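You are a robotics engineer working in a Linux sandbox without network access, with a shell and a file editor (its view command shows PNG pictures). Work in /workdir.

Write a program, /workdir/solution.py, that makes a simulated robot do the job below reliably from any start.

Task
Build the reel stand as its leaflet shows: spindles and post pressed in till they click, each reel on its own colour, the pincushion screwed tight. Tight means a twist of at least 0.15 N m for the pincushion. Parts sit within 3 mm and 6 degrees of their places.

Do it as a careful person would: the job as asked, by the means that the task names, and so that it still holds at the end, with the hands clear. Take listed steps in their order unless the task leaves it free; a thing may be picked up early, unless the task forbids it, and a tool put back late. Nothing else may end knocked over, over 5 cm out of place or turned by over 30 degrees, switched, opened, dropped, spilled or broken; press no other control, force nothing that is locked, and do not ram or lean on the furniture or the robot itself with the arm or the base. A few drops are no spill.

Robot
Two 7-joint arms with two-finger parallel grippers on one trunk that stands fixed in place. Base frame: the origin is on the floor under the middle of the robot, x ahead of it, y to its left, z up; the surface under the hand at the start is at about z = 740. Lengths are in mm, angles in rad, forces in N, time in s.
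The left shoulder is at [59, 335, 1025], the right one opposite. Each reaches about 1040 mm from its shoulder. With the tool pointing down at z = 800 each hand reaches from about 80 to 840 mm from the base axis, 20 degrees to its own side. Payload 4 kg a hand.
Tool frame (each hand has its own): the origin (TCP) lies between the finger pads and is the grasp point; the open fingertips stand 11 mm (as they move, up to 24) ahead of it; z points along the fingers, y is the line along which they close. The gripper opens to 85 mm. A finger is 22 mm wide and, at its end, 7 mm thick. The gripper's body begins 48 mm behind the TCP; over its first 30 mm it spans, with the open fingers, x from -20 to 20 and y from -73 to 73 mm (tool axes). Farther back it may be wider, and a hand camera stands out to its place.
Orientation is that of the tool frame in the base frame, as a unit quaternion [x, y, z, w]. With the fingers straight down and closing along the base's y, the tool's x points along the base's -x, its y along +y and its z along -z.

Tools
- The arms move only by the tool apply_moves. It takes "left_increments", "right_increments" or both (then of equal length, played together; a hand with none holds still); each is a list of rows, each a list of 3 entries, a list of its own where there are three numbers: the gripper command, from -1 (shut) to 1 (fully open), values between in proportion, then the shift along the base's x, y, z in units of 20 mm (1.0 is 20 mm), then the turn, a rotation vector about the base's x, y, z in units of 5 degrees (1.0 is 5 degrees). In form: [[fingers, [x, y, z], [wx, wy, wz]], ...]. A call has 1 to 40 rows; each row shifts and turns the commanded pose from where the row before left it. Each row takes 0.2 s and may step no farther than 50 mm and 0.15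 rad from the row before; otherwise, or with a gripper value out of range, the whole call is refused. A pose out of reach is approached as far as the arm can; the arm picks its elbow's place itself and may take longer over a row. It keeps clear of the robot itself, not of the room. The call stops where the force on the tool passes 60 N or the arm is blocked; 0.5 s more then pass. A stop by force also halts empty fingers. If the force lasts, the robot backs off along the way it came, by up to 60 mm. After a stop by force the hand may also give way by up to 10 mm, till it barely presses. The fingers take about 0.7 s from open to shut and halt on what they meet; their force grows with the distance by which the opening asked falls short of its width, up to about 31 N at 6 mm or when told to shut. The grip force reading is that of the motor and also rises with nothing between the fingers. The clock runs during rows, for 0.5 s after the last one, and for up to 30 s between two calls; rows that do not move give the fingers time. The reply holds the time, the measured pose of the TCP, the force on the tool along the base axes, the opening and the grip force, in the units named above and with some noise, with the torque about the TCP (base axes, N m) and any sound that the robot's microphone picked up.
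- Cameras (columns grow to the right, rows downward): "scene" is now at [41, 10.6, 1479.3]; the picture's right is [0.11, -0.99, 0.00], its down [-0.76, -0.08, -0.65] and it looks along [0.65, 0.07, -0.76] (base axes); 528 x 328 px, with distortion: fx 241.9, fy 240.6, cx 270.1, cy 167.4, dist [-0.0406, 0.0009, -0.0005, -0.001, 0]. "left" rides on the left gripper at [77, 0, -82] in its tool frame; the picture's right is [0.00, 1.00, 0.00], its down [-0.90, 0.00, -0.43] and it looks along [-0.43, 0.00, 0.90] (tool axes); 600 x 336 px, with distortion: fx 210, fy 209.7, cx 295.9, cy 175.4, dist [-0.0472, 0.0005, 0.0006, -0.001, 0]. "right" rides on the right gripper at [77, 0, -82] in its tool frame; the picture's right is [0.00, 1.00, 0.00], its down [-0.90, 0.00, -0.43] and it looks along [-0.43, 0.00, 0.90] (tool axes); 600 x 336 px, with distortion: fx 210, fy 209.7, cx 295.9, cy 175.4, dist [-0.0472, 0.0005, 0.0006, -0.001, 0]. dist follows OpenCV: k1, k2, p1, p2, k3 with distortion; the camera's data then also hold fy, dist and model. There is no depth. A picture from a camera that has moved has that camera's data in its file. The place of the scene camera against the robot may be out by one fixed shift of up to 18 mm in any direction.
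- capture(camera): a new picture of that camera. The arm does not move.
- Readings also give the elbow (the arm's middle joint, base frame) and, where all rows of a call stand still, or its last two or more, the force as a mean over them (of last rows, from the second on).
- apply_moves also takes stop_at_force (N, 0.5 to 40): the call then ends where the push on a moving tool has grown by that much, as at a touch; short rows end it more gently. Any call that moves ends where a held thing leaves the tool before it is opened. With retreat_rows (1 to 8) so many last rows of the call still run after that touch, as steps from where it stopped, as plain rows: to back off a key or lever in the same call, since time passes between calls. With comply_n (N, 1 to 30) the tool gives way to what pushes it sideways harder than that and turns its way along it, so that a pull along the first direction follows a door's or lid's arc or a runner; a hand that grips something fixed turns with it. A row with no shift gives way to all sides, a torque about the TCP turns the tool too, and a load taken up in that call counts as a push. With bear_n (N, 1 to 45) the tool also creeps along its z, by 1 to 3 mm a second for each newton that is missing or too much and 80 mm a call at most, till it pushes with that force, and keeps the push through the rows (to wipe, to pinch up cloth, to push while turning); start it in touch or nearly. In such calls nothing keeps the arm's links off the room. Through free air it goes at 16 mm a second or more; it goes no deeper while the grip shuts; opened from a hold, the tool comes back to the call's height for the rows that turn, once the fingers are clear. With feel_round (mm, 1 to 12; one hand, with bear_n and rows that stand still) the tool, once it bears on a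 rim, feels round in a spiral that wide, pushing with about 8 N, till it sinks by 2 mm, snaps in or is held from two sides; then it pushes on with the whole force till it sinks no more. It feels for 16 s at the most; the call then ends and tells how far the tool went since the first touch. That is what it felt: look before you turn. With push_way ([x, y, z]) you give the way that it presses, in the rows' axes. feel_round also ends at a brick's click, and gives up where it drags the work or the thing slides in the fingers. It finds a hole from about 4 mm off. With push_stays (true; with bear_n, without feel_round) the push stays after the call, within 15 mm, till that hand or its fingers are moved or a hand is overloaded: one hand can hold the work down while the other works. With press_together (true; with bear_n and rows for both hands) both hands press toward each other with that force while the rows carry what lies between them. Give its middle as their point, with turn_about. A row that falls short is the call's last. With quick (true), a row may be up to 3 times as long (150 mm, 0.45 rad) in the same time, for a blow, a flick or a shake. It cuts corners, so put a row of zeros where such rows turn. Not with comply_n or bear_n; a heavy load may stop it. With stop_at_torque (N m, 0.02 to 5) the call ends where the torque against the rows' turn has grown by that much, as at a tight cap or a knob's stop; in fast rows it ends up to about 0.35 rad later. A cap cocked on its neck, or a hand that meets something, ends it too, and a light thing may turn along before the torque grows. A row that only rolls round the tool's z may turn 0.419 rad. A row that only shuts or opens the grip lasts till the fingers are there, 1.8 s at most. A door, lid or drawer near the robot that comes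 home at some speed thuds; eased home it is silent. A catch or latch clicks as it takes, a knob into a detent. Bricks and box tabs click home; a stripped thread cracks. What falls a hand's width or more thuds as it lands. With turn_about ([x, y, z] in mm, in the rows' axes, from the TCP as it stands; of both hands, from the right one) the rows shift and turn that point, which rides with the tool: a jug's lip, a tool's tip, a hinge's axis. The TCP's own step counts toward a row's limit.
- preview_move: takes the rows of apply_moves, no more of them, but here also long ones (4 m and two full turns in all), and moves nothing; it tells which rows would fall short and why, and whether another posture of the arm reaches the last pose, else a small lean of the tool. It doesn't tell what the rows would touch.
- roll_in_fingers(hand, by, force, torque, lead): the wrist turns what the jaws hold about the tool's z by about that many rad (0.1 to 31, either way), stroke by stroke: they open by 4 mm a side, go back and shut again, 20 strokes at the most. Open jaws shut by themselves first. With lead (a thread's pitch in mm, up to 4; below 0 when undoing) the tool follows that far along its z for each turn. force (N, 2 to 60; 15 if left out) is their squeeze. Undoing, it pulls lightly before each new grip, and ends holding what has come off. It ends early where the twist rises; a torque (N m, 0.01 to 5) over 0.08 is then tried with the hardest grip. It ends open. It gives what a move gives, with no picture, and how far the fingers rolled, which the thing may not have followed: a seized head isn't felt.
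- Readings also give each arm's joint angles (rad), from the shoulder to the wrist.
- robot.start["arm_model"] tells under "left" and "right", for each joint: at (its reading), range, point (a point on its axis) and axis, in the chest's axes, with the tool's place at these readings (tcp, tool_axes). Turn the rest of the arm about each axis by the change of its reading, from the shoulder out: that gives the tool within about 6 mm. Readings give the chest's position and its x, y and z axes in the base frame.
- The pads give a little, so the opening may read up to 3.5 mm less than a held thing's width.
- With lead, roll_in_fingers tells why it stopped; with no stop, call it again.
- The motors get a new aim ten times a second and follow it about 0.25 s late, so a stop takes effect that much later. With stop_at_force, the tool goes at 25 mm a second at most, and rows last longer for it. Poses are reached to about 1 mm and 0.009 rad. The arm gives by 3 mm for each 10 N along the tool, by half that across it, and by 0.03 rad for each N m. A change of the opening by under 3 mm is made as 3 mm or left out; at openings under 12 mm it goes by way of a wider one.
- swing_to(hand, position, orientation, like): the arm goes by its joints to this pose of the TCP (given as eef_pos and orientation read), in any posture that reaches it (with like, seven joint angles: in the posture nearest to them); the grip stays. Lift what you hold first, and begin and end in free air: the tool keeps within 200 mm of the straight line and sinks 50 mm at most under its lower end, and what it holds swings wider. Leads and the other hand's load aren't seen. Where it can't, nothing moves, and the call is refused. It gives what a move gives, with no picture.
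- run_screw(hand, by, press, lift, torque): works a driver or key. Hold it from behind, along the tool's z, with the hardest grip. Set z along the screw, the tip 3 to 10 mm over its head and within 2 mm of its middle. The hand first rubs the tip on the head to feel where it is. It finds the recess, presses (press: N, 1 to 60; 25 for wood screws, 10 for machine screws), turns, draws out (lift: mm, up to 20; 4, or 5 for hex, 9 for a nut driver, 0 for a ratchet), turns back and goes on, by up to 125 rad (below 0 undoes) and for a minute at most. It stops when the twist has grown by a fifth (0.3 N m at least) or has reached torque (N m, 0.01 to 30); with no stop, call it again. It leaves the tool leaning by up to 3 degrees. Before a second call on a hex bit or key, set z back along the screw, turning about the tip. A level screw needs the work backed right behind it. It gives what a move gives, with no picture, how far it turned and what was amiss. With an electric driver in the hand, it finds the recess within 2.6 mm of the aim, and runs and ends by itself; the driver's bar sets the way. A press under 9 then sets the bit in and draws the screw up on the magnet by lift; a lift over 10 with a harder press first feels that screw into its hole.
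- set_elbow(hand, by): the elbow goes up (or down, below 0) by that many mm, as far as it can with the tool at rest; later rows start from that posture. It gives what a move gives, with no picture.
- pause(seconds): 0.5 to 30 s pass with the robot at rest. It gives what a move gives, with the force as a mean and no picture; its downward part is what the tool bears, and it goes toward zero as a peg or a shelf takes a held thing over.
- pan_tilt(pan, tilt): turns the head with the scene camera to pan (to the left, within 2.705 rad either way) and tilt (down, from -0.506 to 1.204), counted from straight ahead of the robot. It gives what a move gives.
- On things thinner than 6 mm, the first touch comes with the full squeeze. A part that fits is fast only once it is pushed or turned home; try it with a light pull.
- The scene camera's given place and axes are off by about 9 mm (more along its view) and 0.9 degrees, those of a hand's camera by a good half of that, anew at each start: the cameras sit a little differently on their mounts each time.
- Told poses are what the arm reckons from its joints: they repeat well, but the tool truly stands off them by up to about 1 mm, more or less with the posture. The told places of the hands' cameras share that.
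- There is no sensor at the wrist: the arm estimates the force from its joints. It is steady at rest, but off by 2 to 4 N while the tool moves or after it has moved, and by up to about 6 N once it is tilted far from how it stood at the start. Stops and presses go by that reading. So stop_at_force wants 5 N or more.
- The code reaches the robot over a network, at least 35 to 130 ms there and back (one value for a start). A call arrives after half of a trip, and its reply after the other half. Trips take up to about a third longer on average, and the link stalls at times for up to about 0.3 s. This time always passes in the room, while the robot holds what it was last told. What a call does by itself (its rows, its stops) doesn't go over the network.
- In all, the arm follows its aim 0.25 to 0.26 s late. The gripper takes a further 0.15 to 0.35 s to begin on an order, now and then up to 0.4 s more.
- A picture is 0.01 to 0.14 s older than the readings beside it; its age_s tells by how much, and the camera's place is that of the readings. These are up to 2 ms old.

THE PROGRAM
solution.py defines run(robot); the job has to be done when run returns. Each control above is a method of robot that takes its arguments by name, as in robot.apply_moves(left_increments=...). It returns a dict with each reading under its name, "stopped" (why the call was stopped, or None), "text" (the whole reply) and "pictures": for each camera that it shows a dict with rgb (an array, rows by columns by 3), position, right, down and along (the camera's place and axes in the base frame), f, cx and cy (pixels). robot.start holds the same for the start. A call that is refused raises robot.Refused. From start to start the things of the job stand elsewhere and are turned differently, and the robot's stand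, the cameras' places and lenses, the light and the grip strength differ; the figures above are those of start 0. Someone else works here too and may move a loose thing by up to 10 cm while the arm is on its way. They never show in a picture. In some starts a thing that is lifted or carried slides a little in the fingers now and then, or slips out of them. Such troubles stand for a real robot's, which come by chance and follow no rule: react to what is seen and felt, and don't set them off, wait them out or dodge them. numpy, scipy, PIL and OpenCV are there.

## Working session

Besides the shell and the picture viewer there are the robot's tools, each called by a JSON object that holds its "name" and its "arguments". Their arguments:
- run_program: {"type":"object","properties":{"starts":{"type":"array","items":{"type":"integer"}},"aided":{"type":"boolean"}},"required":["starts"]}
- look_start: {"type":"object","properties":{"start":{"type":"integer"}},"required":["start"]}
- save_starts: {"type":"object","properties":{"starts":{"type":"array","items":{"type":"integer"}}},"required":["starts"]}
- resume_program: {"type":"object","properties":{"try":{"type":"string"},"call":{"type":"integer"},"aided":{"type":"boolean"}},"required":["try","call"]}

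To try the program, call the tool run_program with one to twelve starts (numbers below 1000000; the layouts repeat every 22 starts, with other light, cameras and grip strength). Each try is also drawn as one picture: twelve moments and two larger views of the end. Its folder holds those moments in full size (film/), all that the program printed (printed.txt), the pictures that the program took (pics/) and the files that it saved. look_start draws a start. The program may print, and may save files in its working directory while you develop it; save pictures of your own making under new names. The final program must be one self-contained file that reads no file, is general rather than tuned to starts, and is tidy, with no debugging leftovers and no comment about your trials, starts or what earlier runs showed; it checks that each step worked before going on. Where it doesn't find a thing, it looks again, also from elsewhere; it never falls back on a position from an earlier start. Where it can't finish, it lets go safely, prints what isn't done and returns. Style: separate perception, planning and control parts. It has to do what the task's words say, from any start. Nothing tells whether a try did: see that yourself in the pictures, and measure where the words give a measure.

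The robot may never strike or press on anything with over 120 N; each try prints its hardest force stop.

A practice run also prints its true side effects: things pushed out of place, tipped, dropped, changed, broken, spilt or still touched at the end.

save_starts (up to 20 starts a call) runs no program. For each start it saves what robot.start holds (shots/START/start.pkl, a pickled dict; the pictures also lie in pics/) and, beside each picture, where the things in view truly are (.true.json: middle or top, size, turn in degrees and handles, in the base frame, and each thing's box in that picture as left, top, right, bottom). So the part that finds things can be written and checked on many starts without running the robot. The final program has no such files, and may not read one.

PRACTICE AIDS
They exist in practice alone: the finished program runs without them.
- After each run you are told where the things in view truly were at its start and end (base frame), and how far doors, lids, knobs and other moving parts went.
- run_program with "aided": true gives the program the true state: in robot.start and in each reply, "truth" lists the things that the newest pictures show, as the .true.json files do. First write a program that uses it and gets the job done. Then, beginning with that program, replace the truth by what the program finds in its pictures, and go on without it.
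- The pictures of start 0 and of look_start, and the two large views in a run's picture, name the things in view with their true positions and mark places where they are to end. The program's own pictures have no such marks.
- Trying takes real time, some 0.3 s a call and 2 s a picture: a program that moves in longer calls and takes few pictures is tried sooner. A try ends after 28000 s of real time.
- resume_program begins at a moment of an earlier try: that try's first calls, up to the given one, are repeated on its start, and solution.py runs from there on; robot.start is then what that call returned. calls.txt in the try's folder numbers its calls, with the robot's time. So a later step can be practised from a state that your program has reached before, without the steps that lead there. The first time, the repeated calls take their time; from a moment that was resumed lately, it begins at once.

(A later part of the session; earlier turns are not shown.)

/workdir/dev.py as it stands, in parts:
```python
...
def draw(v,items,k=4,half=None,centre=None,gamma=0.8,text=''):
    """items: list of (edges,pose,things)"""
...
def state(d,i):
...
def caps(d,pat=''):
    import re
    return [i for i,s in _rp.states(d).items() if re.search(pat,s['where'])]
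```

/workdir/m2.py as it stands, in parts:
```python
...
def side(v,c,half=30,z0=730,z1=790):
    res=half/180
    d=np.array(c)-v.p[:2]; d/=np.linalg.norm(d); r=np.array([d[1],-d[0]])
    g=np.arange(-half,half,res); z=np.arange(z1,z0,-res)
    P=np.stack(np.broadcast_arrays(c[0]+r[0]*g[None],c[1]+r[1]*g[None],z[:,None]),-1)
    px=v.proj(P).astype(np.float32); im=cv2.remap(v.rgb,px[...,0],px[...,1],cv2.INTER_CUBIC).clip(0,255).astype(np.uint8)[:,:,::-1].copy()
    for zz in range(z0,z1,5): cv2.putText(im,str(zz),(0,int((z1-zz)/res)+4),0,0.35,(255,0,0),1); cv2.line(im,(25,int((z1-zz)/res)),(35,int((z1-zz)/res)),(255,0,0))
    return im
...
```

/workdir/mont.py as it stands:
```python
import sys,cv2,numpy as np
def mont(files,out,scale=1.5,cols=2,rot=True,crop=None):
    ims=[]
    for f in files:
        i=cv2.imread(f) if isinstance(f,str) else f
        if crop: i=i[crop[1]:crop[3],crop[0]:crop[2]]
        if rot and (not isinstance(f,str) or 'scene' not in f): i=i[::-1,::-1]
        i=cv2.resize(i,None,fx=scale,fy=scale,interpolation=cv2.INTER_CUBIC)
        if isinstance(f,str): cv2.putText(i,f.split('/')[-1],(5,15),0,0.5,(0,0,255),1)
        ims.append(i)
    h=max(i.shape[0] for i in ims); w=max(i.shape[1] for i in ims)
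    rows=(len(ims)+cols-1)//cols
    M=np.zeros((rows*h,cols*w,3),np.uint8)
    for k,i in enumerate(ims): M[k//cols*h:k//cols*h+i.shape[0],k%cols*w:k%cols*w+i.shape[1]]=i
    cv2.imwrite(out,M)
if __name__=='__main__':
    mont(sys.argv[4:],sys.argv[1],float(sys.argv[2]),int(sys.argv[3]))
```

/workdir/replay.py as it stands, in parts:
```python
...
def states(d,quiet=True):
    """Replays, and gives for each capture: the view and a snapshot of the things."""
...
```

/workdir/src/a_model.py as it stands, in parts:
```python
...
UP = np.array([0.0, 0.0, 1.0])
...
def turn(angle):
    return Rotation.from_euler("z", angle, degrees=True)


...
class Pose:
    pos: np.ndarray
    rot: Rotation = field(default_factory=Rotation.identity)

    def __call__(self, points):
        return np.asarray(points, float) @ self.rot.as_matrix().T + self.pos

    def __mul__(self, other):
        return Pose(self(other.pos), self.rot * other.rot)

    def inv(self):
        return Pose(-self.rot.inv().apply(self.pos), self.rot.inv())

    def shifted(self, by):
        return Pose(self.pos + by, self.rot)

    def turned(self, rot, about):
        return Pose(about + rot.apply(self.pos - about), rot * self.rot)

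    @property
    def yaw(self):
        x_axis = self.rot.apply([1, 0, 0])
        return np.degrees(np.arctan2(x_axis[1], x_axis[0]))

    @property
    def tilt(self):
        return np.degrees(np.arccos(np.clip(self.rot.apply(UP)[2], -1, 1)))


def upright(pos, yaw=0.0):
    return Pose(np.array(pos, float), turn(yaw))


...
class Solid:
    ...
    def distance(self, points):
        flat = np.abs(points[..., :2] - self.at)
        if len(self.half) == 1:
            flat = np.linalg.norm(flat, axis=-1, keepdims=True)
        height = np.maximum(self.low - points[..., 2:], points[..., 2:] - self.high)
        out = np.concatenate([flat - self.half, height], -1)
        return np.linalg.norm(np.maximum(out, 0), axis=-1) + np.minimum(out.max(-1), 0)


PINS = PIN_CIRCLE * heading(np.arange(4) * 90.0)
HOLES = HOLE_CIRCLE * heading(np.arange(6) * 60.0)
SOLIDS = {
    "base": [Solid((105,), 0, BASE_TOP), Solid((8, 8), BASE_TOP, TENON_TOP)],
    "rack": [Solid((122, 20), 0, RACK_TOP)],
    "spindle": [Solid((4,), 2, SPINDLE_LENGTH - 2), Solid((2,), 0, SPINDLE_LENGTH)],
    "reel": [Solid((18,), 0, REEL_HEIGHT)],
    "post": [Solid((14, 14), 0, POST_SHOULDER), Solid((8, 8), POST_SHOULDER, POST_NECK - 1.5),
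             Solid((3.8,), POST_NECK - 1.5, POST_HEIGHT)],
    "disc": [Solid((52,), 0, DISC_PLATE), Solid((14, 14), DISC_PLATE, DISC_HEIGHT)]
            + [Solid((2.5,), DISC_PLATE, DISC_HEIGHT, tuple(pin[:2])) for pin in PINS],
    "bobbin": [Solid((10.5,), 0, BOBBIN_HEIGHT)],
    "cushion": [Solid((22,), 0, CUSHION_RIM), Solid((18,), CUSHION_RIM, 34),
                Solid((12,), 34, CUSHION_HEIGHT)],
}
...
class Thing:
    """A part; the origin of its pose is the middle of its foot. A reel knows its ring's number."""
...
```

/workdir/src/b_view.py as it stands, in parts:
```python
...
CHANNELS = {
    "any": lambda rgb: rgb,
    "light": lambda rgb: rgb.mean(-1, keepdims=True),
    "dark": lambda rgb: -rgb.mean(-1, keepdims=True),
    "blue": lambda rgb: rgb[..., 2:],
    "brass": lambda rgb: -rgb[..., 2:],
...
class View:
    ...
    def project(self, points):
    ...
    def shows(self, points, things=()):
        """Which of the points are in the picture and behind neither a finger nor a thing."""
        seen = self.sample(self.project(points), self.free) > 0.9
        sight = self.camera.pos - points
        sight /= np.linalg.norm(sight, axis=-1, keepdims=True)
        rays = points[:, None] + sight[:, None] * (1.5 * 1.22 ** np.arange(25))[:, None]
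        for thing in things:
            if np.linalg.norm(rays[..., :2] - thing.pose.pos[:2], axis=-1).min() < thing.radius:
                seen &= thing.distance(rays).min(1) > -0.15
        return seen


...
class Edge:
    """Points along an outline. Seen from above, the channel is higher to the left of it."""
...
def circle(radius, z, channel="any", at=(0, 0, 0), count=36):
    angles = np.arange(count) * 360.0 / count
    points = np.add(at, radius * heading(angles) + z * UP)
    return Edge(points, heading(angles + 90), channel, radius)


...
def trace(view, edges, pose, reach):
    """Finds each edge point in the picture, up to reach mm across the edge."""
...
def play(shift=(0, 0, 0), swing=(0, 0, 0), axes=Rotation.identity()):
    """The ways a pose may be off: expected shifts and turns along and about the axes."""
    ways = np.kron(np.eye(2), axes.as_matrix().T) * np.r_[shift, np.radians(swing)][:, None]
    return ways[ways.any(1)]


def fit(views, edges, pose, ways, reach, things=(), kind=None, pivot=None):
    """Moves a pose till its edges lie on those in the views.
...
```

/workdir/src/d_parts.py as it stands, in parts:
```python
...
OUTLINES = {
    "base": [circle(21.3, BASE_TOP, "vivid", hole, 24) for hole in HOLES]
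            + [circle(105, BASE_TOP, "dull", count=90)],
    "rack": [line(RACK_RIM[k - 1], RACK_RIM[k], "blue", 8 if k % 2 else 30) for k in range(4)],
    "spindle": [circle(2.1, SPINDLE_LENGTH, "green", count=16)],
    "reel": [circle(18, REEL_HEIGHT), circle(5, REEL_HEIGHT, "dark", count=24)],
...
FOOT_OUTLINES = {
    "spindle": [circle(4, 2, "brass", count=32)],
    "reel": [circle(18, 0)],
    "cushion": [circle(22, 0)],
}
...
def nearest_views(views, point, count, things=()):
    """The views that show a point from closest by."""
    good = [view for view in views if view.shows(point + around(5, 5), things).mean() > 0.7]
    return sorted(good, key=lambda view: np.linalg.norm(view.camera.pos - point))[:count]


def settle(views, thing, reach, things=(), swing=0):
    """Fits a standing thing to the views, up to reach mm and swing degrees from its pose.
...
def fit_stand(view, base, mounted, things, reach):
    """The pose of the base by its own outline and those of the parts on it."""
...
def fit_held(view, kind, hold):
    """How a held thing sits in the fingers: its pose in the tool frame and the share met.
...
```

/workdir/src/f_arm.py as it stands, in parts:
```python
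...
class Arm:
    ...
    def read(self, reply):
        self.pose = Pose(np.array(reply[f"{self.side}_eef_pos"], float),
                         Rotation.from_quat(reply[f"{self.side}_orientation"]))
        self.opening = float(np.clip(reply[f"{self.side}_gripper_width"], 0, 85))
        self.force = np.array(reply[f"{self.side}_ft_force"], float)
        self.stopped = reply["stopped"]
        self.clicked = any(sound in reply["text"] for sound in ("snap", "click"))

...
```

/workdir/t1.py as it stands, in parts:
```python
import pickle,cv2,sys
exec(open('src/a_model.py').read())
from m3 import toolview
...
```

```bash
cd /workdir && cat > t11.py <<'EOF'
from dev import *
ims=[]
d='013_start0'
c=caps(d,'confirm')
for i in c[-5:]:
    s=state(d,i); t=[t for t in s.loose if t.kind=='cushion'][0]
    pose,met=settle([s.v],t,9,s.things)
    print(i,s.where,t.pose.pos,pose.pos,met,s.v.tool.pos)
    ims.append(draw(s.v,[(OUTLINES['cushion'],t.pose,s.things)],k=3,half=66,text=f'{i} {met:.2f}'))
d='013_start1'
for i in caps(d,'aim')[-3:]:
    s=state(d,i); held=Thing(s.held.kind,s.v.tool*s.held.pose)
    pose,met=fit_stand(s.v,s.base,s.mounted,s.things+[held],5)
    print(i,s.where,s.held.kind,met,pose.pos-s.base.pose.pos)
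    ims.append(draw(s.v,[(OUTLINES[t.kind],t.pose,s.things+[held]) for t in [s.base,held]+s.mounted],k=2,half=99,text=f'{i} {met:.2f}'))
mont(ims,'v/a.png',1,4,rot=False)
EOF
python t11.py
```

```text
453 fill>take>confirm>look [ 741.  -344.9  740. ] [ 740.2 -344.4  740. ] 0.4857490360736847 [ 734.3 -345.4  771.2]
474 fill>take>confirm>look [ 742.5 -341.5  740. ] [ 741.5 -344.8  740. ] 0.5 [ 735.6 -341.2  821.8]
477 fill>take>confirm>look [ 741.5 -344.8  740. ] [ 739.9 -343.9  740. ] 0.4702224135398865 [ 734.1 -345.4  770.9]
501 fill>take>confirm>look [ 741.5 -342.6  740. ] [ 742.1 -342.5  740. ] 0.4444444477558136 [ 734.4 -343.   821.2]
525 fill>take>confirm>look [ 741.7 -341.5  740. ] [ 741.8 -343.1  740. ] 0.4444444477558136 [ 735.  -341.6  821.7]
487 fill>put>start_on_seat>aim>look disc 0.4490514422969951 [-0.4  0.1  0.3]
551 fill>put>start_on_seat>aim>look disc 0.4403872978619964 [-0.1  0.1  0. ]
588 fill>put>start_on_seat>aim>look disc 0.4480045818251125 [-0.3  0.1  0. ]
```

View /workdir/v/a.png

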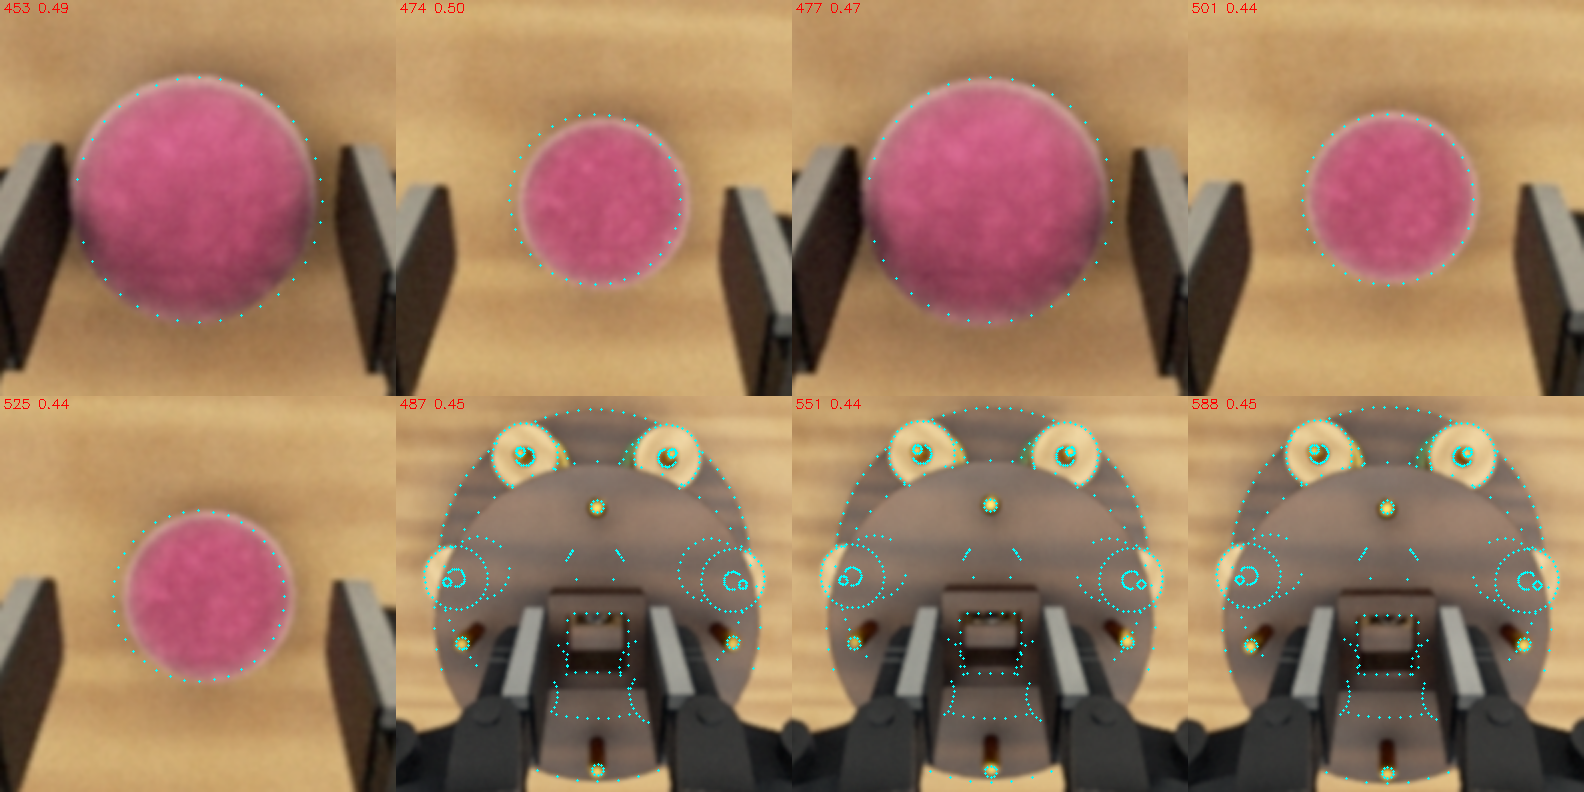

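```bash
cd /workdir && python - <<'EOF'
import re
s=open('src/a_model.py').read()
s=s.replace('''        return np.linalg.norm(np.maximum(out, 0), axis=-1) + np.minimum(out.max(-1), 0)

''','''        return np.linalg.norm(np.maximum(out, 0), axis=-1) + np.minimum(out.max(-1), 0)

    def cuts(self, points, eye):
        """Which lines of sight from the points to an eye pass through the solid."""
        middle = np.array([*self.at, (self.low + self.high) / 2])
        half = np.array([self.half[0], self.half[-1], (self.high - self.low) / 2]) - 0.15
        start, sight = points - middle, eye - points + 1e-9
        ends = np.stack([(-half - start) / sight, (half - start) / sight])
        enter = np.maximum(ends.min(0).max(-1), 1.5 / np.linalg.norm(sight, axis=-1))
        leave = np.minimum(ends.max(0).min(-1), 1)
        if len(self.half) == 2:
            return enter < leave
        start, sight = start[:, :2], sight[:, :2]
        closest = np.clip(-(start * sight).sum(1) / (sight * sight).sum(1), enter, leave)
        return (enter < leave) & (np.linalg.norm(start + closest[:, None] * sight, axis=1) < half[0])

''')
s=s.replace('''    @property
    def height(self):
        return max(solid''','''    def hides(self, points, eye):
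        inverse = self.pose.inv()
        points, eye = inverse(points), inverse(eye)
        return np.any([solid.cuts(points, eye) for solid in SOLIDS[self.kind]], 0)

    @property
    def height(self):
        return max(solid''')
open('src/a_model.py','w').write(s)
s=open('src/b_view.py').read()
a=s.index("        sight = self.camera.pos - points\n"); b=s.index("        return seen\n")
s=s[:a]+'''        for thing in things:
            seen &= ~thing.hides(points, self.camera.pos)
'''+s[b:]
open('src/b_view.py','w').write(s)
EOF
cat > t11.py <<'EOF'
from dev import *
ims=[]
d='013_start1'
for i in caps(d,'aim')[-3:]:
    s=state(d,i); held=Thing(s.held.kind,s.v.tool*s.held.pose)
    t0=time.time();pose,met=fit_stand(s.v,s.base,s.mounted,s.things+[held],5)
    print(i,s.where,s.held.kind,met,pose.pos-s.base.pose.pos,time.time()-t0)
for d in ['013_start0','013_start2','013_start3']:
  c=caps(d,'confirm'); n=0
  for i in c[-5:-3] if d[-1]=='0' else c[-2:]+caps(d,'aim')[-1:]:
    s=state(d,i)
    if s.held: t=Thing('cushion',s.v.tool*s.held.pose)
    else: t=[t for t in s.loose if t.kind=='cushion'][0]
    ims.append(draw(s.v,[([],t.pose,[])][:0],k=4,half=50,centre=s.v.project(t.pose(22*UP)),text=f'{i}'))
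mont(ims,'v/a.png',1,4,rot=False)
EOF
python t11.py
```

```text
487 fill>put>start_on_seat>aim>look disc 0.9047943479248756 [-0.4  0.1  0.3] 0.0795130729675293
551 fill>put>start_on_seat>aim>look disc 0.9086698086801476 [-0.1  0.1  0. ] 0.058144330978393555
588 fill>put>start_on_seat>aim>look disc 0.8877645417302955 [-0.3  0.1  0.1] 0.04909873008728027
```

View /workdir/v/a.png

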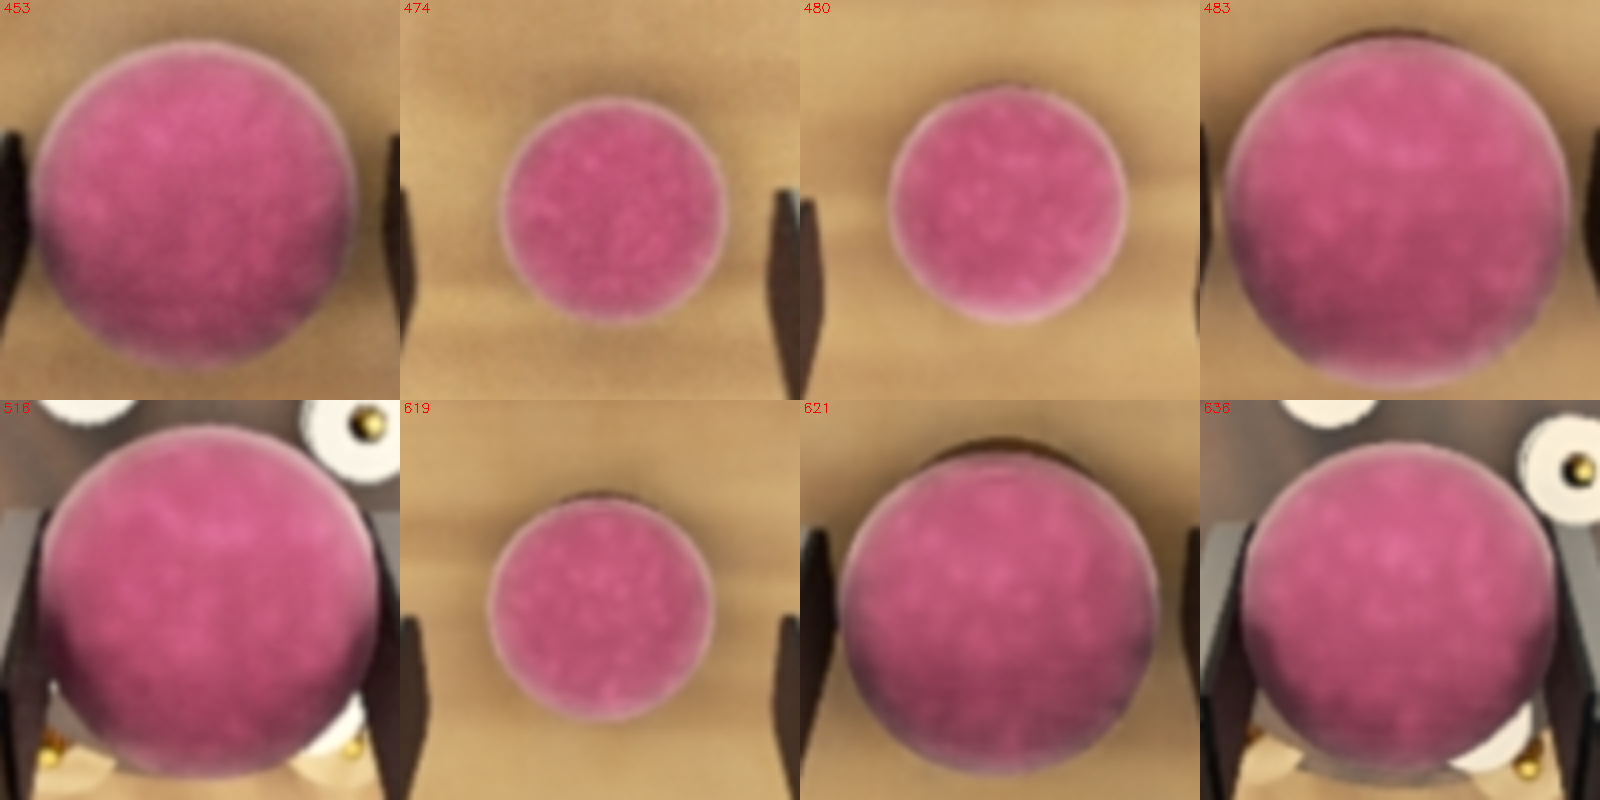

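```bash
cd /workdir && cat > t11.py <<'EOF'
from dev import *
CHANNELS['nw']=lambda rgb: rgb[...,2:]-0.6*rgb[...,1:2]
def sil(v,foot,a,c,z0,ch):
    ctr=foot+z0*UP; S=np.array([a,a,c]); e=(v.camera.pos-ctr)/S; d=np.linalg.norm(e); n=e/d
    u=np.cross(n,[0,1,0]);u/=np.linalg.norm(u); w=np.cross(n,u)
    t=np.arange(48)*2*np.pi/48; r=np.sqrt(1-1/d**2)
    p=(n/d+r*(np.cos(t)[:,None]*u+np.sin(t)[:,None]*w))*S+ctr
    tg=(-np.sin(t)[:,None]*u+np.cos(t)[:,None]*w)*S
    return p,tg/np.linalg.norm(tg,axis=1,keepdims=True)
I=Pose(np.zeros(3))
for ch in('blue','nw'):
 for d in ['013_start0','013_start2','013_start3']:
  c=caps(d,'confirm'); c=c[-6:] if d[-1]=='0' else c[-2:]
  S=[state(d,i) for i in c]; t=[t for t in S[-1].loose if t.kind=='cushion'][0]
  vs=[s.v for s in S]+nearest_views([state(d,i).v for i in caps(d,'survey')],t.top,3)
  x=np.r_[t.pose.pos[:2],22,15,26,np.zeros(2*len(vs))]
  for it in range(4):
    tr=[]
    for k,v in enumerate(vs):
        p,tg=sil(v,np.r_[x[:2]+x[5+2*k:7+2*k],740],*x[2:5],ch)
        f=trace(v,[Edge(p,tg,ch)],I,3 if it<2 else 1); tr.append((f[1],f[2],f[3]*v.shows(p)*(p[:,2]>740+18)))
    def res(x):
        o=[((v.project(sil(v,np.r_[x[:2]+x[5+2*k:7+2*k],740],*x[2:5],ch)[0])-px)*ac).sum(1)*w for k,(v,(px,ac,w)) in enumerate(zip(vs,tr))]
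        return np.r_[np.concatenate(o),x[5:]/1.0]
    r=least_squares(res,x,loss='soft_l1',f_scale=0.4); x=r.x
  print(ch,d,x[:5],'rms',np.median(abs(r.fun)).round(2),[round(float(np.mean(t[2])),2) for t in tr]); 
  for k,v in enumerate(vs[:2]):
    p,_=sil(v,np.r_[x[:2]+x[5+2*k:7+2*k],740],*x[2:5],ch)
    for R_,z in((22,26),(21.5,28)):
        pose,met=fit([v],[circle(R_,z,ch)],upright([*x[:2],740]),play((3,3,0)),2.5)
        print('    circle',R_,z,pose.pos[:2]-x[:2]-x[5+2*k:7+2*k],round(met,2),'z',p[:,2].min().round(1)-740,p[:,2].max().round(1)-740)
EOF
python t11.py
```

```text
blue 013_start0 [ 741.4 -343.7   23.    16.2   23.1] rms 0.15 [1.0, 0.63, 0.99, 0.66, 0.99, 0.98, 0.98, 0.99, 0.99]
    circle 22 26 [ 0.9 -0.3] 0.61 z 22.899999999999977 26.399999999999977
    circle 21.5 28 [ 1.5 -0.4] 0.47 z 22.899999999999977 26.399999999999977
    circle 22 26 [ 1.1 -0.3] 0.55 z 22.799999999999955 27.700000000000045
    circle 21.5 28 [ 1.6 -0.5] 0.55 z 22.799999999999955 27.700000000000045
blue 013_start2 [ 723.6 -357.4   22.7   16.4   24.7] rms 0.18 [1.0, 0.73, 0.99, 1.0, 0.85]
    circle 22 26 [0.1 0.3] 0.58 z 23.700000000000045 29.100000000000023
    circle 21.5 28 [1.2 0.4] 0.44 z 23.700000000000045 29.100000000000023
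    circle 22 26 [ 1.  -0.2] 0.53 z 23.299999999999955 31.0
    circle 21.5 28 [ 1.7 -0.2] 0.54 z 23.299999999999955 31.0
blue 013_start3 [ 794.5 -333.1   22.6   17.3   26. ] rms 0.21 [1.0, 0.6, 1.0, 1.0, 1.0]
    circle 22 26 [-0. -0.] 0.61 z 24.5 31.0
    circle 21.5 28 [0.5 0.9] 0.47 z 24.5 31.0
    circle 22 26 [ 0.8 -0.3] 0.48 z 23.799999999999955 33.0
    circle 21.5 28 [ 1.6 -0.4] 0.45 z 23.799999999999955 33.0
nw 013_start0 [ 741.6 -343.7   22.5   16.5   24.6] rms 0.12 [1.0, 0.77, 1.0, 0.79, 1.0, 1.0, 1.0, 1.0, 1.0]
    circle 22 26 [ 0. -0.] 1.0 z 24.399999999999977 28.0
    circle 21.5 28 [ 0.6 -0.2] 0.69 z 24.399999999999977 28.0
    circle 22 26 [ 0.5 -0.2] 0.61 z 24.299999999999955 29.399999999999977
    circle 21.5 28 [ 1.  -0.4] 0.6 z 24.299999999999955 29.399999999999977
nw 013_start2 [ 723.5 -357.2   22.3   17.7   25.3] rms 0.13 [1.0, 0.86, 1.0, 1.0, 1.0]
    circle 22 26 [-0.2 -0. ] 0.89 z 24.100000000000023 30.399999999999977
    circle 21.5 28 [0.9 0.1] 0.56 z 24.100000000000023 30.399999999999977
    circle 22 26 [ 0.5 -0.1] 0.59 z 23.600000000000023 32.5
    circle 21.5 28 [ 1.2 -0.1] 0.57 z 23.600000000000023 32.5
nw 013_start3 [ 794.3 -333.    22.2   17.5   26.6] rms 0.14 [1.0, 0.77, 1.0, 1.0, 1.0]
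    circle 22 26 [-0.1 -0. ] 0.78 z 25.100000000000023 31.700000000000045
    circle 21.5 28 [0.7 0.5] 0.5 z 25.100000000000023 31.700000000000045
    circle 22 26 [ 0.3 -0.2] 0.56 z 24.399999999999977 33.89999999999998
    circle 21.5 28 [ 1.1 -0.3] 0.48 z 24.399999999999977 33.89999999999998
```

```bash
cd /workdir && cat runs/013_start3/printed.txt | head -40; python lg.py 013_start3 1 700 'start_on_seat>feel_to' | cut -c1-90 | head -40
```

```text
spindle done [ 0.2 -0.2  0. ] 1.0
spindle done [ 0.7 -0.3  0. ] 0.88
spindle done [-0.  -0.2  0. ] 1.0
spindle done [ 0.  -0.2  0. ] 1.0
spindle done [ 0.1 -0.3  0. ] 1.0
spindle done [ 0.  -0.2  0. ] 1.0
reel done [0.2 0.1 0. ] 0.96
reel done [-0.1 -0.3  0. ] 0.94
reel done [0.2 0.1 0. ] 0.96
reel done [ 0.3 -0.   0. ] 0.98
the reel isn't where it was
reel done [-0.  0.  0.] 1.0
the reel doesn't go onto its seat
reel done [-0.2 -0.4  0. ] 0.98
post done [-0.6 -0.2  0. ] 0.87
disc done [-0.3  0.1  0. ] 0.83
bobbin done [-0.2  0.1  0. ] 0.77
bobbin done [-0.5  0.1  0. ] 0.9
bobbin done [ 1.6 -0.8  0. ] 0.88
bobbin done [-0.4  0.3  0. ] 0.91
cushion done [-0.6 -1.2  0. ] 1.0
43 t82 l 9 [6.0] p772.0,-35.5,806.4 y-28 F1.8,-1.2,-2.0 w8.1   put>start_on_seat>feel_to
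62 t109 l 8 [6.0] p769.6,41.9,811.3 y-22 F1.9,-0.1,-1.5 w8.1 STOP  put>start_on_seat>feel_
71 t119 l 8 [6.0] p769.6,41.8,811.4 y-22 F0.7,-0.8,-1.2 w8.1 STOP  put>start_on_seat>feel_
80 t128 l 9 [6.0] p771.0,41.3,813.2 y-22 F0.4,-2.5,-1.6 w8.1 STOP  put>start_on_seat>feel_
89 t138 l 9 [6.0] p769.1,42.3,808.4 y-22 F3.8,0.2,-1.7 w8.1   put>start_on_seat>feel_to
111 t167 l 9 [6.0] p706.8,-77.4,804.4 y-33 F2.4,-0.2,-0.2 w8.1   put>start_on_seat>feel_to
133 t195 l 9 [6.0] p699.2,77.8,805.3 y-22 F2.1,0.0,-3.1 w8.1   put>start_on_seat>feel_to
152 t220 l 9 [6.0] p638.1,-41.9,812.0 y-33 F0.9,-1.2,-2.6 w8.1 STOP  put>start_on_seat>fee
161 t230 l 9 [6.0] p637.5,-41.2,807.5 y-33 F1.9,-1.7,-3.4 w8.1   put>start_on_seat>feel_to
180 t256 l 9 [6.0] p633.6,36.9,812.4 y-27 F1.4,-0.2,-2.4 w8.1 STOP  put>start_on_seat>feel
187 t264 l 8 [6.0] p634.1,36.7,813.5 y-27 F1.3,-0.3,-2.2 w8.1 STOP  put>start_on_seat>feel
196 t273 l 8 [6.0] p635.0,35.7,814.4 y-27 F1.4,-1.2,-2.4 w8.1 STOP  put>start_on_seat>feel
205 t283 l 9 [6.0] p633.2,36.9,809.2 y-27 F1.2,0.2,-2.0 w8.1   put>start_on_seat>feel_to
228 t312 l 9 [6.0] p771.1,-35.5,854.2 y-27 F0.7,-1.5,-2.1 w35.1   put>start_on_seat>feel_t
247 t340 l 9 [6.0] p769.2,41.0,853.0 y-23 F1.3,0.0,-2.1 w35.7   put>start_on_seat>feel_to
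266 t364 l 9 [6.0] p707.1,-77.3,852.2 y-33 F1.0,-1.7,1.0 w35.7   put>start_on_seat>feel_to
288 t391 l 9 [6.0] p700.9,78.1,852.4 y-21 F1.4,-2.6,-0.8 w34.8   put>start_on_seat>feel_to
330 t449 l 9 [6.0] p637.6,-40.1,851.7 y-33 F0.8,-1.5,-1.8 w34.8   put>start_on_seat>feel_t
349 t473 l 8 [6.0] p634.4,37.1,859.5 y-27 F0.5,1.2,-1.1 w35.7 STOP  put>start_on_seat>feel
358 t482 l 9 [6.0] p634.9,36.5,860.2 y-27 F2.9,-0.6,-1.5 w35.7 STOP  put>start_on_seat>fee
367 t491 l 9 [6.0] p637.3,36.9,861.4 y-27 F1.3,-1.4,-1.6 w35.7 STOP  put>start_on_seat>fee
376 t500 l 9 [6.0] p634.1,37.3,859.1 y-27 F0.3,-1.5,-1.5 w35.7 STOP  put>start_on_seat>fee
385 t508 l 8 [6.0] p635.8,38.1,860.5 y-27 F-0.1,-0.8,-3.8 w35.7 STOP  put>start_on_seat>fe
394 t517 l 8 [6.0] p634.9,36.5,860.4 y-27 F1.3,-1.0,-2.7 w35.7 STOP  put>start_on_seat>fee
435 t577 l 9 [6.0] p635.3,37.8,860.6 y-27 F-0.6,0.4,-1.2 w35.1 STOP  put>start_on_seat>fee
444 t586 l 8 [6.0] p635.3,36.7,861.3 y-27 F-1.0,0.8,-1.9 w35.1 STOP  put>start_on_seat>fee
453 t594 l 8 [6.0] p637.1,35.8,862.1 y-27 F0.2,-0.9,-2.1 w35.1 STOP  put>start_on_seat>fee
462 t604 l 9 [6.0] p633.5,37.7,857.1 y-27 F1.9,0.1,-1.4 w35.1 STOP  put>start_on_seat>feel
485 t637 r 9 [6.0] p702.4,-0.1,855.8 y2 F0.8,1.3,0.1 w27.9 STOP  put>start_on_seat>feel_to
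493 t646 r 9 [6.0] p702.5,0.3,856.1 y3 F0.8,-0.1,-0.2 w27.9 STOP  put>start_on_seat>feel_t
501 t654 r 8 [6.0] p703.5,-0.1,857.2 y2 F0.1,0.2,0.5 w27.9 STOP  put>start_on_seat>feel_to
510 t663 r 9 [6.0] p702.3,0.1,849.1 y3 F0.0,-1.2,1.0 w27.9   put>start_on_seat>feel_to
529 t690 r 5 [6.0] p698.6,-0.8,914.8 y3 F1.7,0.2,1.0 w27.9   put>start_on_seat>feel_to
530 t693 r 8 [6.0] p697.6,-0.8,903.0 y3 F3.2,-1.4,0.4 w27.9   put>start_on_seat>feel_to
550 t719 r 9 [6.0] p736.0,-2.4,899.5 y26 F2.9,-0.2,1.5 w20.7   put>start_on_seat>feel_to
570 t746 r 9 [6.0] p704.6,-44.2,898.5 y65 F1.8,-1.3,0.9 w20.7   put>start_on_seat>feel_to
591 t774 r 9 [6.0] p701.9,28.8,897.7 y70 F1.7,-0.2,-0.6 w20.4   put>start_on_seat>feel_to
612 t802 r 9 [6.0] p662.4,-3.6,898.6 y29 F0.6,0.7,0.7 w20.4   put>start_on_seat>feel_to
632 t828 r 9 [6.0] p703.3,-5.0,921.3 y67 F1.8,0.2,-0.1 w44.1 STOP  put>start_on_seat>feel_
640 t838 r 9 [6.0] p703.4,-7.3,917.1 y67 F2.9,-0.3,0.5 w44.1 STOP  put>start_on_seat>feel_
```

```bash
cd /workdir && cat > t11.py <<'EOF'
from dev import *
ims=[]
d='013_start3'
for i in caps(d,'aim'):
    s=state(d,i)
    hold,met=fit_held(s.v,s.held.kind,s.held.pose)
    held=Thing(s.held.kind,s.v.tool*hold)
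    pose,m2=fit_stand(s.v,s.base,s.mounted,s.things+[held],5)
    Y=turn(s.v.tool.yaw).inv()
    lean=np.degrees(Y.apply(held.pose.rot.apply(UP)))[:2]
    print(i,s.side[0],s.held.kind,'met %.2f'%met,'foot moved',Y.apply(held.pose.pos-(s.v.tool*s.held.pose).pos),'lean',lean,'stand',Y.apply(pose.pos-s.base.pose.pos),'%.2f'%m2, 'abs',pose.pos)
    if i in caps(d,'aim')[1:3] or 340<i<360 or 430<i<445 or 480<i<495:
        ch=pose*s.base.pose.inv()
        th=[replace(t,pose=ch*t.pose) for t in [s.base]+s.mounted]
        ims.append(draw(s.v,[(OUTLINES[t.kind]+(FOOT_OUTLINES.get(t.kind,[]) if t is held else []),t.pose,th+[held]) for t in th+[held]],k=3,half=66,centre=s.v.project(held.pose(20*UP)),text=f'{i} {met:.2f}'))
print(s.v.camera.pos, _rp.states(d)[i]['mount'], [x['mount'] for x in _rp.states(d).values() if x['side']=='left'][-1])
mont(ims,'v/a.png',1,4,rot=False)
EOF
python t11.py
```

```text
39 l spindle met 0.92 foot moved [-0.4 -0.1 -1.1] lean [0.1 0.1] stand [-0.3  0.1 -0.8] 0.90 abs [705.5  -0.6 739.6]
58 l spindle met 0.82 foot moved [-0.5  0.2 -0.9] lean [ 0.2 -0. ] stand [-0.1  0.1  0.2] 0.85 abs [705.5  -0.5 739.8]
67 l spindle met 0.90 foot moved [-0.4  0.1 -1.1] lean [-0.  -0.1] stand [ 0.1 -0.2 -0.2] 0.85 abs [705.5  -0.7 739.6]
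76 l spindle met 0.81 foot moved [-0.1  0.5 -0.6] lean [-0.4  0.2] stand [-0.1 -0.   0.2] 0.84 abs [705.4  -0.7 739.8]
85 l spindle met 0.82 foot moved [-0.  -0.2 -0.8] lean [-0.1 -0.1] stand [0.2 0.2 0.1] 0.83 abs [705.7  -0.6 739.8]
107 l spindle met 0.78 foot moved [-0.5  0.1 -0.7] lean [0.1 0.3] stand [-0.2  0.4  0. ] 0.78 abs [705.3  -0.4 739.4]
129 l spindle met 0.81 foot moved [-0.2  0.2 -1.1] lean [ 0.4 -0.2] stand [ 0.2 -0.   0.5] 0.81 abs [705.5  -0.7 739.4]
148 l spindle met 0.90 foot moved [-0.6  0.1 -1.2] lean [0.7 0.1] stand [-0.5  0.5  0.3] 0.79 abs [705.4  -0.2 739.5]
157 l spindle met 0.78 foot moved [-0.4  0.1 -1. ] lean [-0.   0.3] stand [-0.   0.2  0.1] 0.80 abs [705.5  -0.1 739.6]
176 l spindle met 0.99 foot moved [-0.8  0.1 -1.2] lean [ 0.2 -0.1] stand [-0.   0.   0.1] 0.86 abs [705.6  -0.1 739.3]
185 l spindle met 0.91 foot moved [-0.2  0.2 -0.8] lean [ 0.2 -0.3] stand [ 0.  -0.1  0.1] 0.87 abs [705.6  -0.2 739.4]
192 l spindle met 0.82 foot moved [-0.1  0.1 -0.8] lean [-0.2  0.2] stand [-0.1 -0.2  0.1] 0.86 abs [705.4  -0.3 739.5]
201 l spindle met 0.99 foot moved [-0.3 -0.4 -1. ] lean [-0.5 -0.1] stand [-0.2  0.1 -0.3] 0.82 abs [705.3  -0.2 739.2]
224 l reel met 0.88 foot moved [-0.3  0.6 -1.3] lean [ 0.  -0.2] stand [-0.1 -0.1  0.3] 0.77 abs [704.7  -0.2 739.4]
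243 l reel met 0.81 foot moved [-1.   0.3 -2.4] lean [-0.1  0.3] stand [ 0.1 -0.2  0.1] 0.88 abs [704.7  -0.5 738.8]
262 l reel met 0.92 foot moved [-0.5  0.5 -0.2] lean [0.2 0.2] stand [-0.3  0.6  0.6] 0.87 abs [705.5   0.4 739.3]
284 l reel met 0.90 foot moved [-1.1  0.3 -1.3] lean [ 0.1 -0.4] stand [ 0.1 -0.6  0.2] 0.83 abs [705.6  -0.4 739. ]
327 l reel met 0.91 foot moved [-0.4  0.4 -0.2] lean [ 0.4 -0.5] stand [-0.6  0.7 -0.3] 0.86 abs [705.8   0.6 739.1]
347 l reel met 1.00 foot moved [-3.4  0.5 -2.1] lean [ 3.7 -0.2] stand [ 0.2 -0.3 -0.3] 0.90 abs [705.8   0.2 739.1]
354 l reel met 0.99 foot moved [ 0.   0.3 -0.1] lean [-0.1  0. ] stand [ 0.1  0.1 -0.4] 0.88 abs [706.    0.2 738.7]
363 l reel met 0.99 foot moved [ 0.2 -0.6 -0.2] lean [-0. -0.] stand [ 0.1 -0.1  0.1] 0.88 abs [706.1   0.1 738.8]
372 l reel met 0.98 foot moved [-0.1  0.6  0.4] lean [-0.  -0.1] stand [0.  0.1 0.4] 0.87 abs [706.1   0.2 739.2]
381 l reel met 0.98 foot moved [ 0.1  0.1 -0.4] lean [ 0. -0.] stand [ 0.2  0.  -0.2] 0.88 abs [706.3   0.1 738.9]
390 l reel met 0.98 foot moved [-0.1 -0.4 -0.1] lean [-0.2  0.3] stand [-0.2  0.  -0.1] 0.88 abs [706.1   0.2 738.8]
431 l reel met 1.00 foot moved [-3.4  0.2 -2.1] lean [ 3.2 -0.1] stand [-0.2 -0.3  0.1] 0.89 abs [705.8   0.1 738.9]
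440 l reel met 1.00 foot moved [ 0.1  0.4 -0.1] lean [-0.1  0. ] stand [ 0.3  0.4 -0.1] 0.88 abs [706.3   0.2 738.8]
449 l reel met 1.00 foot moved [-0.1  0.1  0.2] lean [ 0.1 -0.2] stand [-0.1 -0.2  0.3] 0.87 abs [706.1   0.1 739.1]
458 l reel met 0.99 foot moved [ 0.1 -0.3  0.1] lean [-0.3  0.1] stand [-0.1 -0.1 -0.2] 0.87 abs [705.9   0.  738.9]
481 r post met 0.90 foot moved [0.8 0.9 0.4] lean [-0.2 -0.8] stand [-0.4 -0.2  0. ] 0.92 abs [705.6  -0.2 739.1]
489 r post met 0.87 foot moved [-0.  -1.  -0.1] lean [-0.1 -0. ] stand [ 0.1 -0.3  0.4] 0.92 abs [705.8  -0.5 739.5]
497 r post met 0.91 foot moved [0.2 0.4 0.6] lean [0.  0.3] stand [-0.4  0.2 -0.1] 0.93 abs [705.4  -0.3 739.5]
506 r post met 0.90 foot moved [-0.4 -0.  -0.6] lean [-0.2  0.3] stand [ 0.3 -0.1 -0.2] 0.93 abs [705.7  -0.4 739.3]
527 r disc met 0.81 foot moved [-0.5 -0.3  0.1] lean [0.3 0.4] stand [ 0.  -0.1 -0.1] 0.89 abs [705.9  -0.2 739.1]
546 r bobbin met 0.73 foot moved [ 0.  -0.3  0.5] lean [ 0.3 -0. ] stand [ 0.1 -0.6 -0. ] 0.92 abs [706.2  -0.7 739.5]
566 r bobbin met 0.86 foot moved [ 0.6 -1.3  0.8] lean [0.9 0.5] stand [ 0.3 -1.2  0.4] 0.82 abs [707.6  -0.7 739.6]
587 r bobbin met 0.67 foot moved [ 1.2 -0.9  1.2] lean [1.1 0.3] stand [-0.1 -0.2  0.8] 0.88 abs [707.6  -0.6 740.1]
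608 r bobbin met 0.75 foot moved [-0.2 -0.4  0.2] lean [ 0.6 -0.1] stand [-0.9  0.1  0.3] 0.75 abs [706.4  -0.7 739.6]
628 r cushion met 0.76 foot moved [-1.1 -1.2 -1.3] lean [4.6 0.4] stand [ 0.2 -0.9 -0.6] 0.85 abs [707.6  -0.6 739. ]
636 r cushion met 0.70 foot moved [0.2 0.4 0.2] lean [-0.6  0.1] stand [0.1 0.3 0.2] 0.85 abs [707.4  -0.4 739.2]Traceback (most recent call last):
  File "/workdir/t11.py", line 16, in <module>
    print(s.v.camera.pos, _rp.states(d)[i]['mount'], [x['mount'] for x in _rp.states(d).values() if x['side']=='left'][-1])
                          ^^^
NameError: name '_rp' is not defined
```

View /workdir/v/a.png

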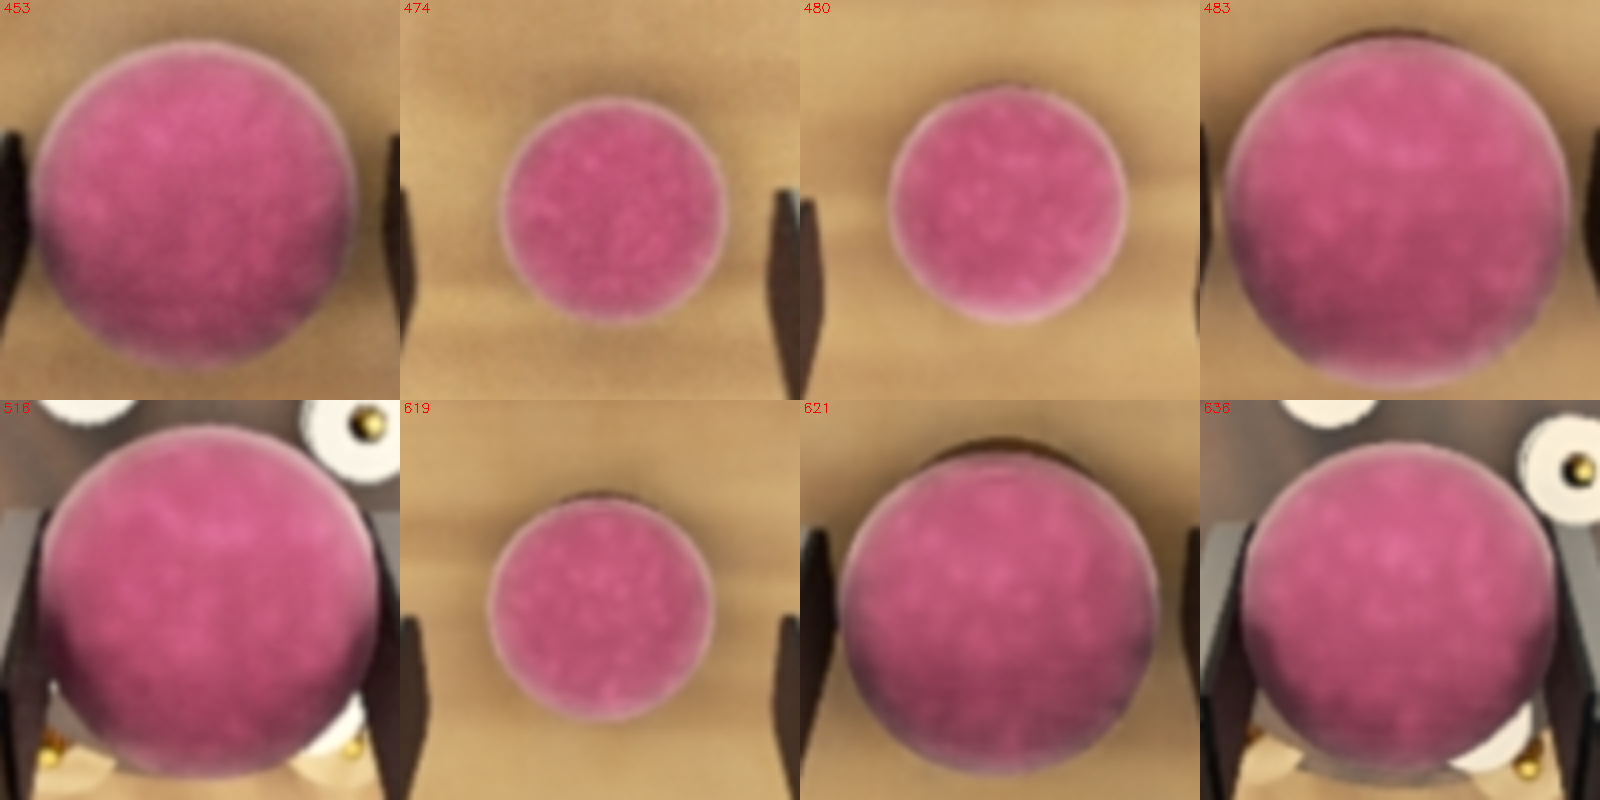

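```bash
cd /workdir && sed -i 's/^print(s.v.camera.pos.*$/import replay; print(replay.states(d)[i]["mount"], [x["mount"] for x in replay.states(d).values() if x["side"]=="left"][-1])/; s/^    print(i,s.side/    0 and print(i,s.side/; s/if i in caps(d,.aim.)\[1:3\] or .*/if i in (58,176,243,327,347,431,481,628):/' t11.py && python t11.py
```

```text
[ 3.1 -0.9 -5.   0.   0.   0. ] [ 3.3  6.6 -5.1  0.  -0.  -0. ]
```

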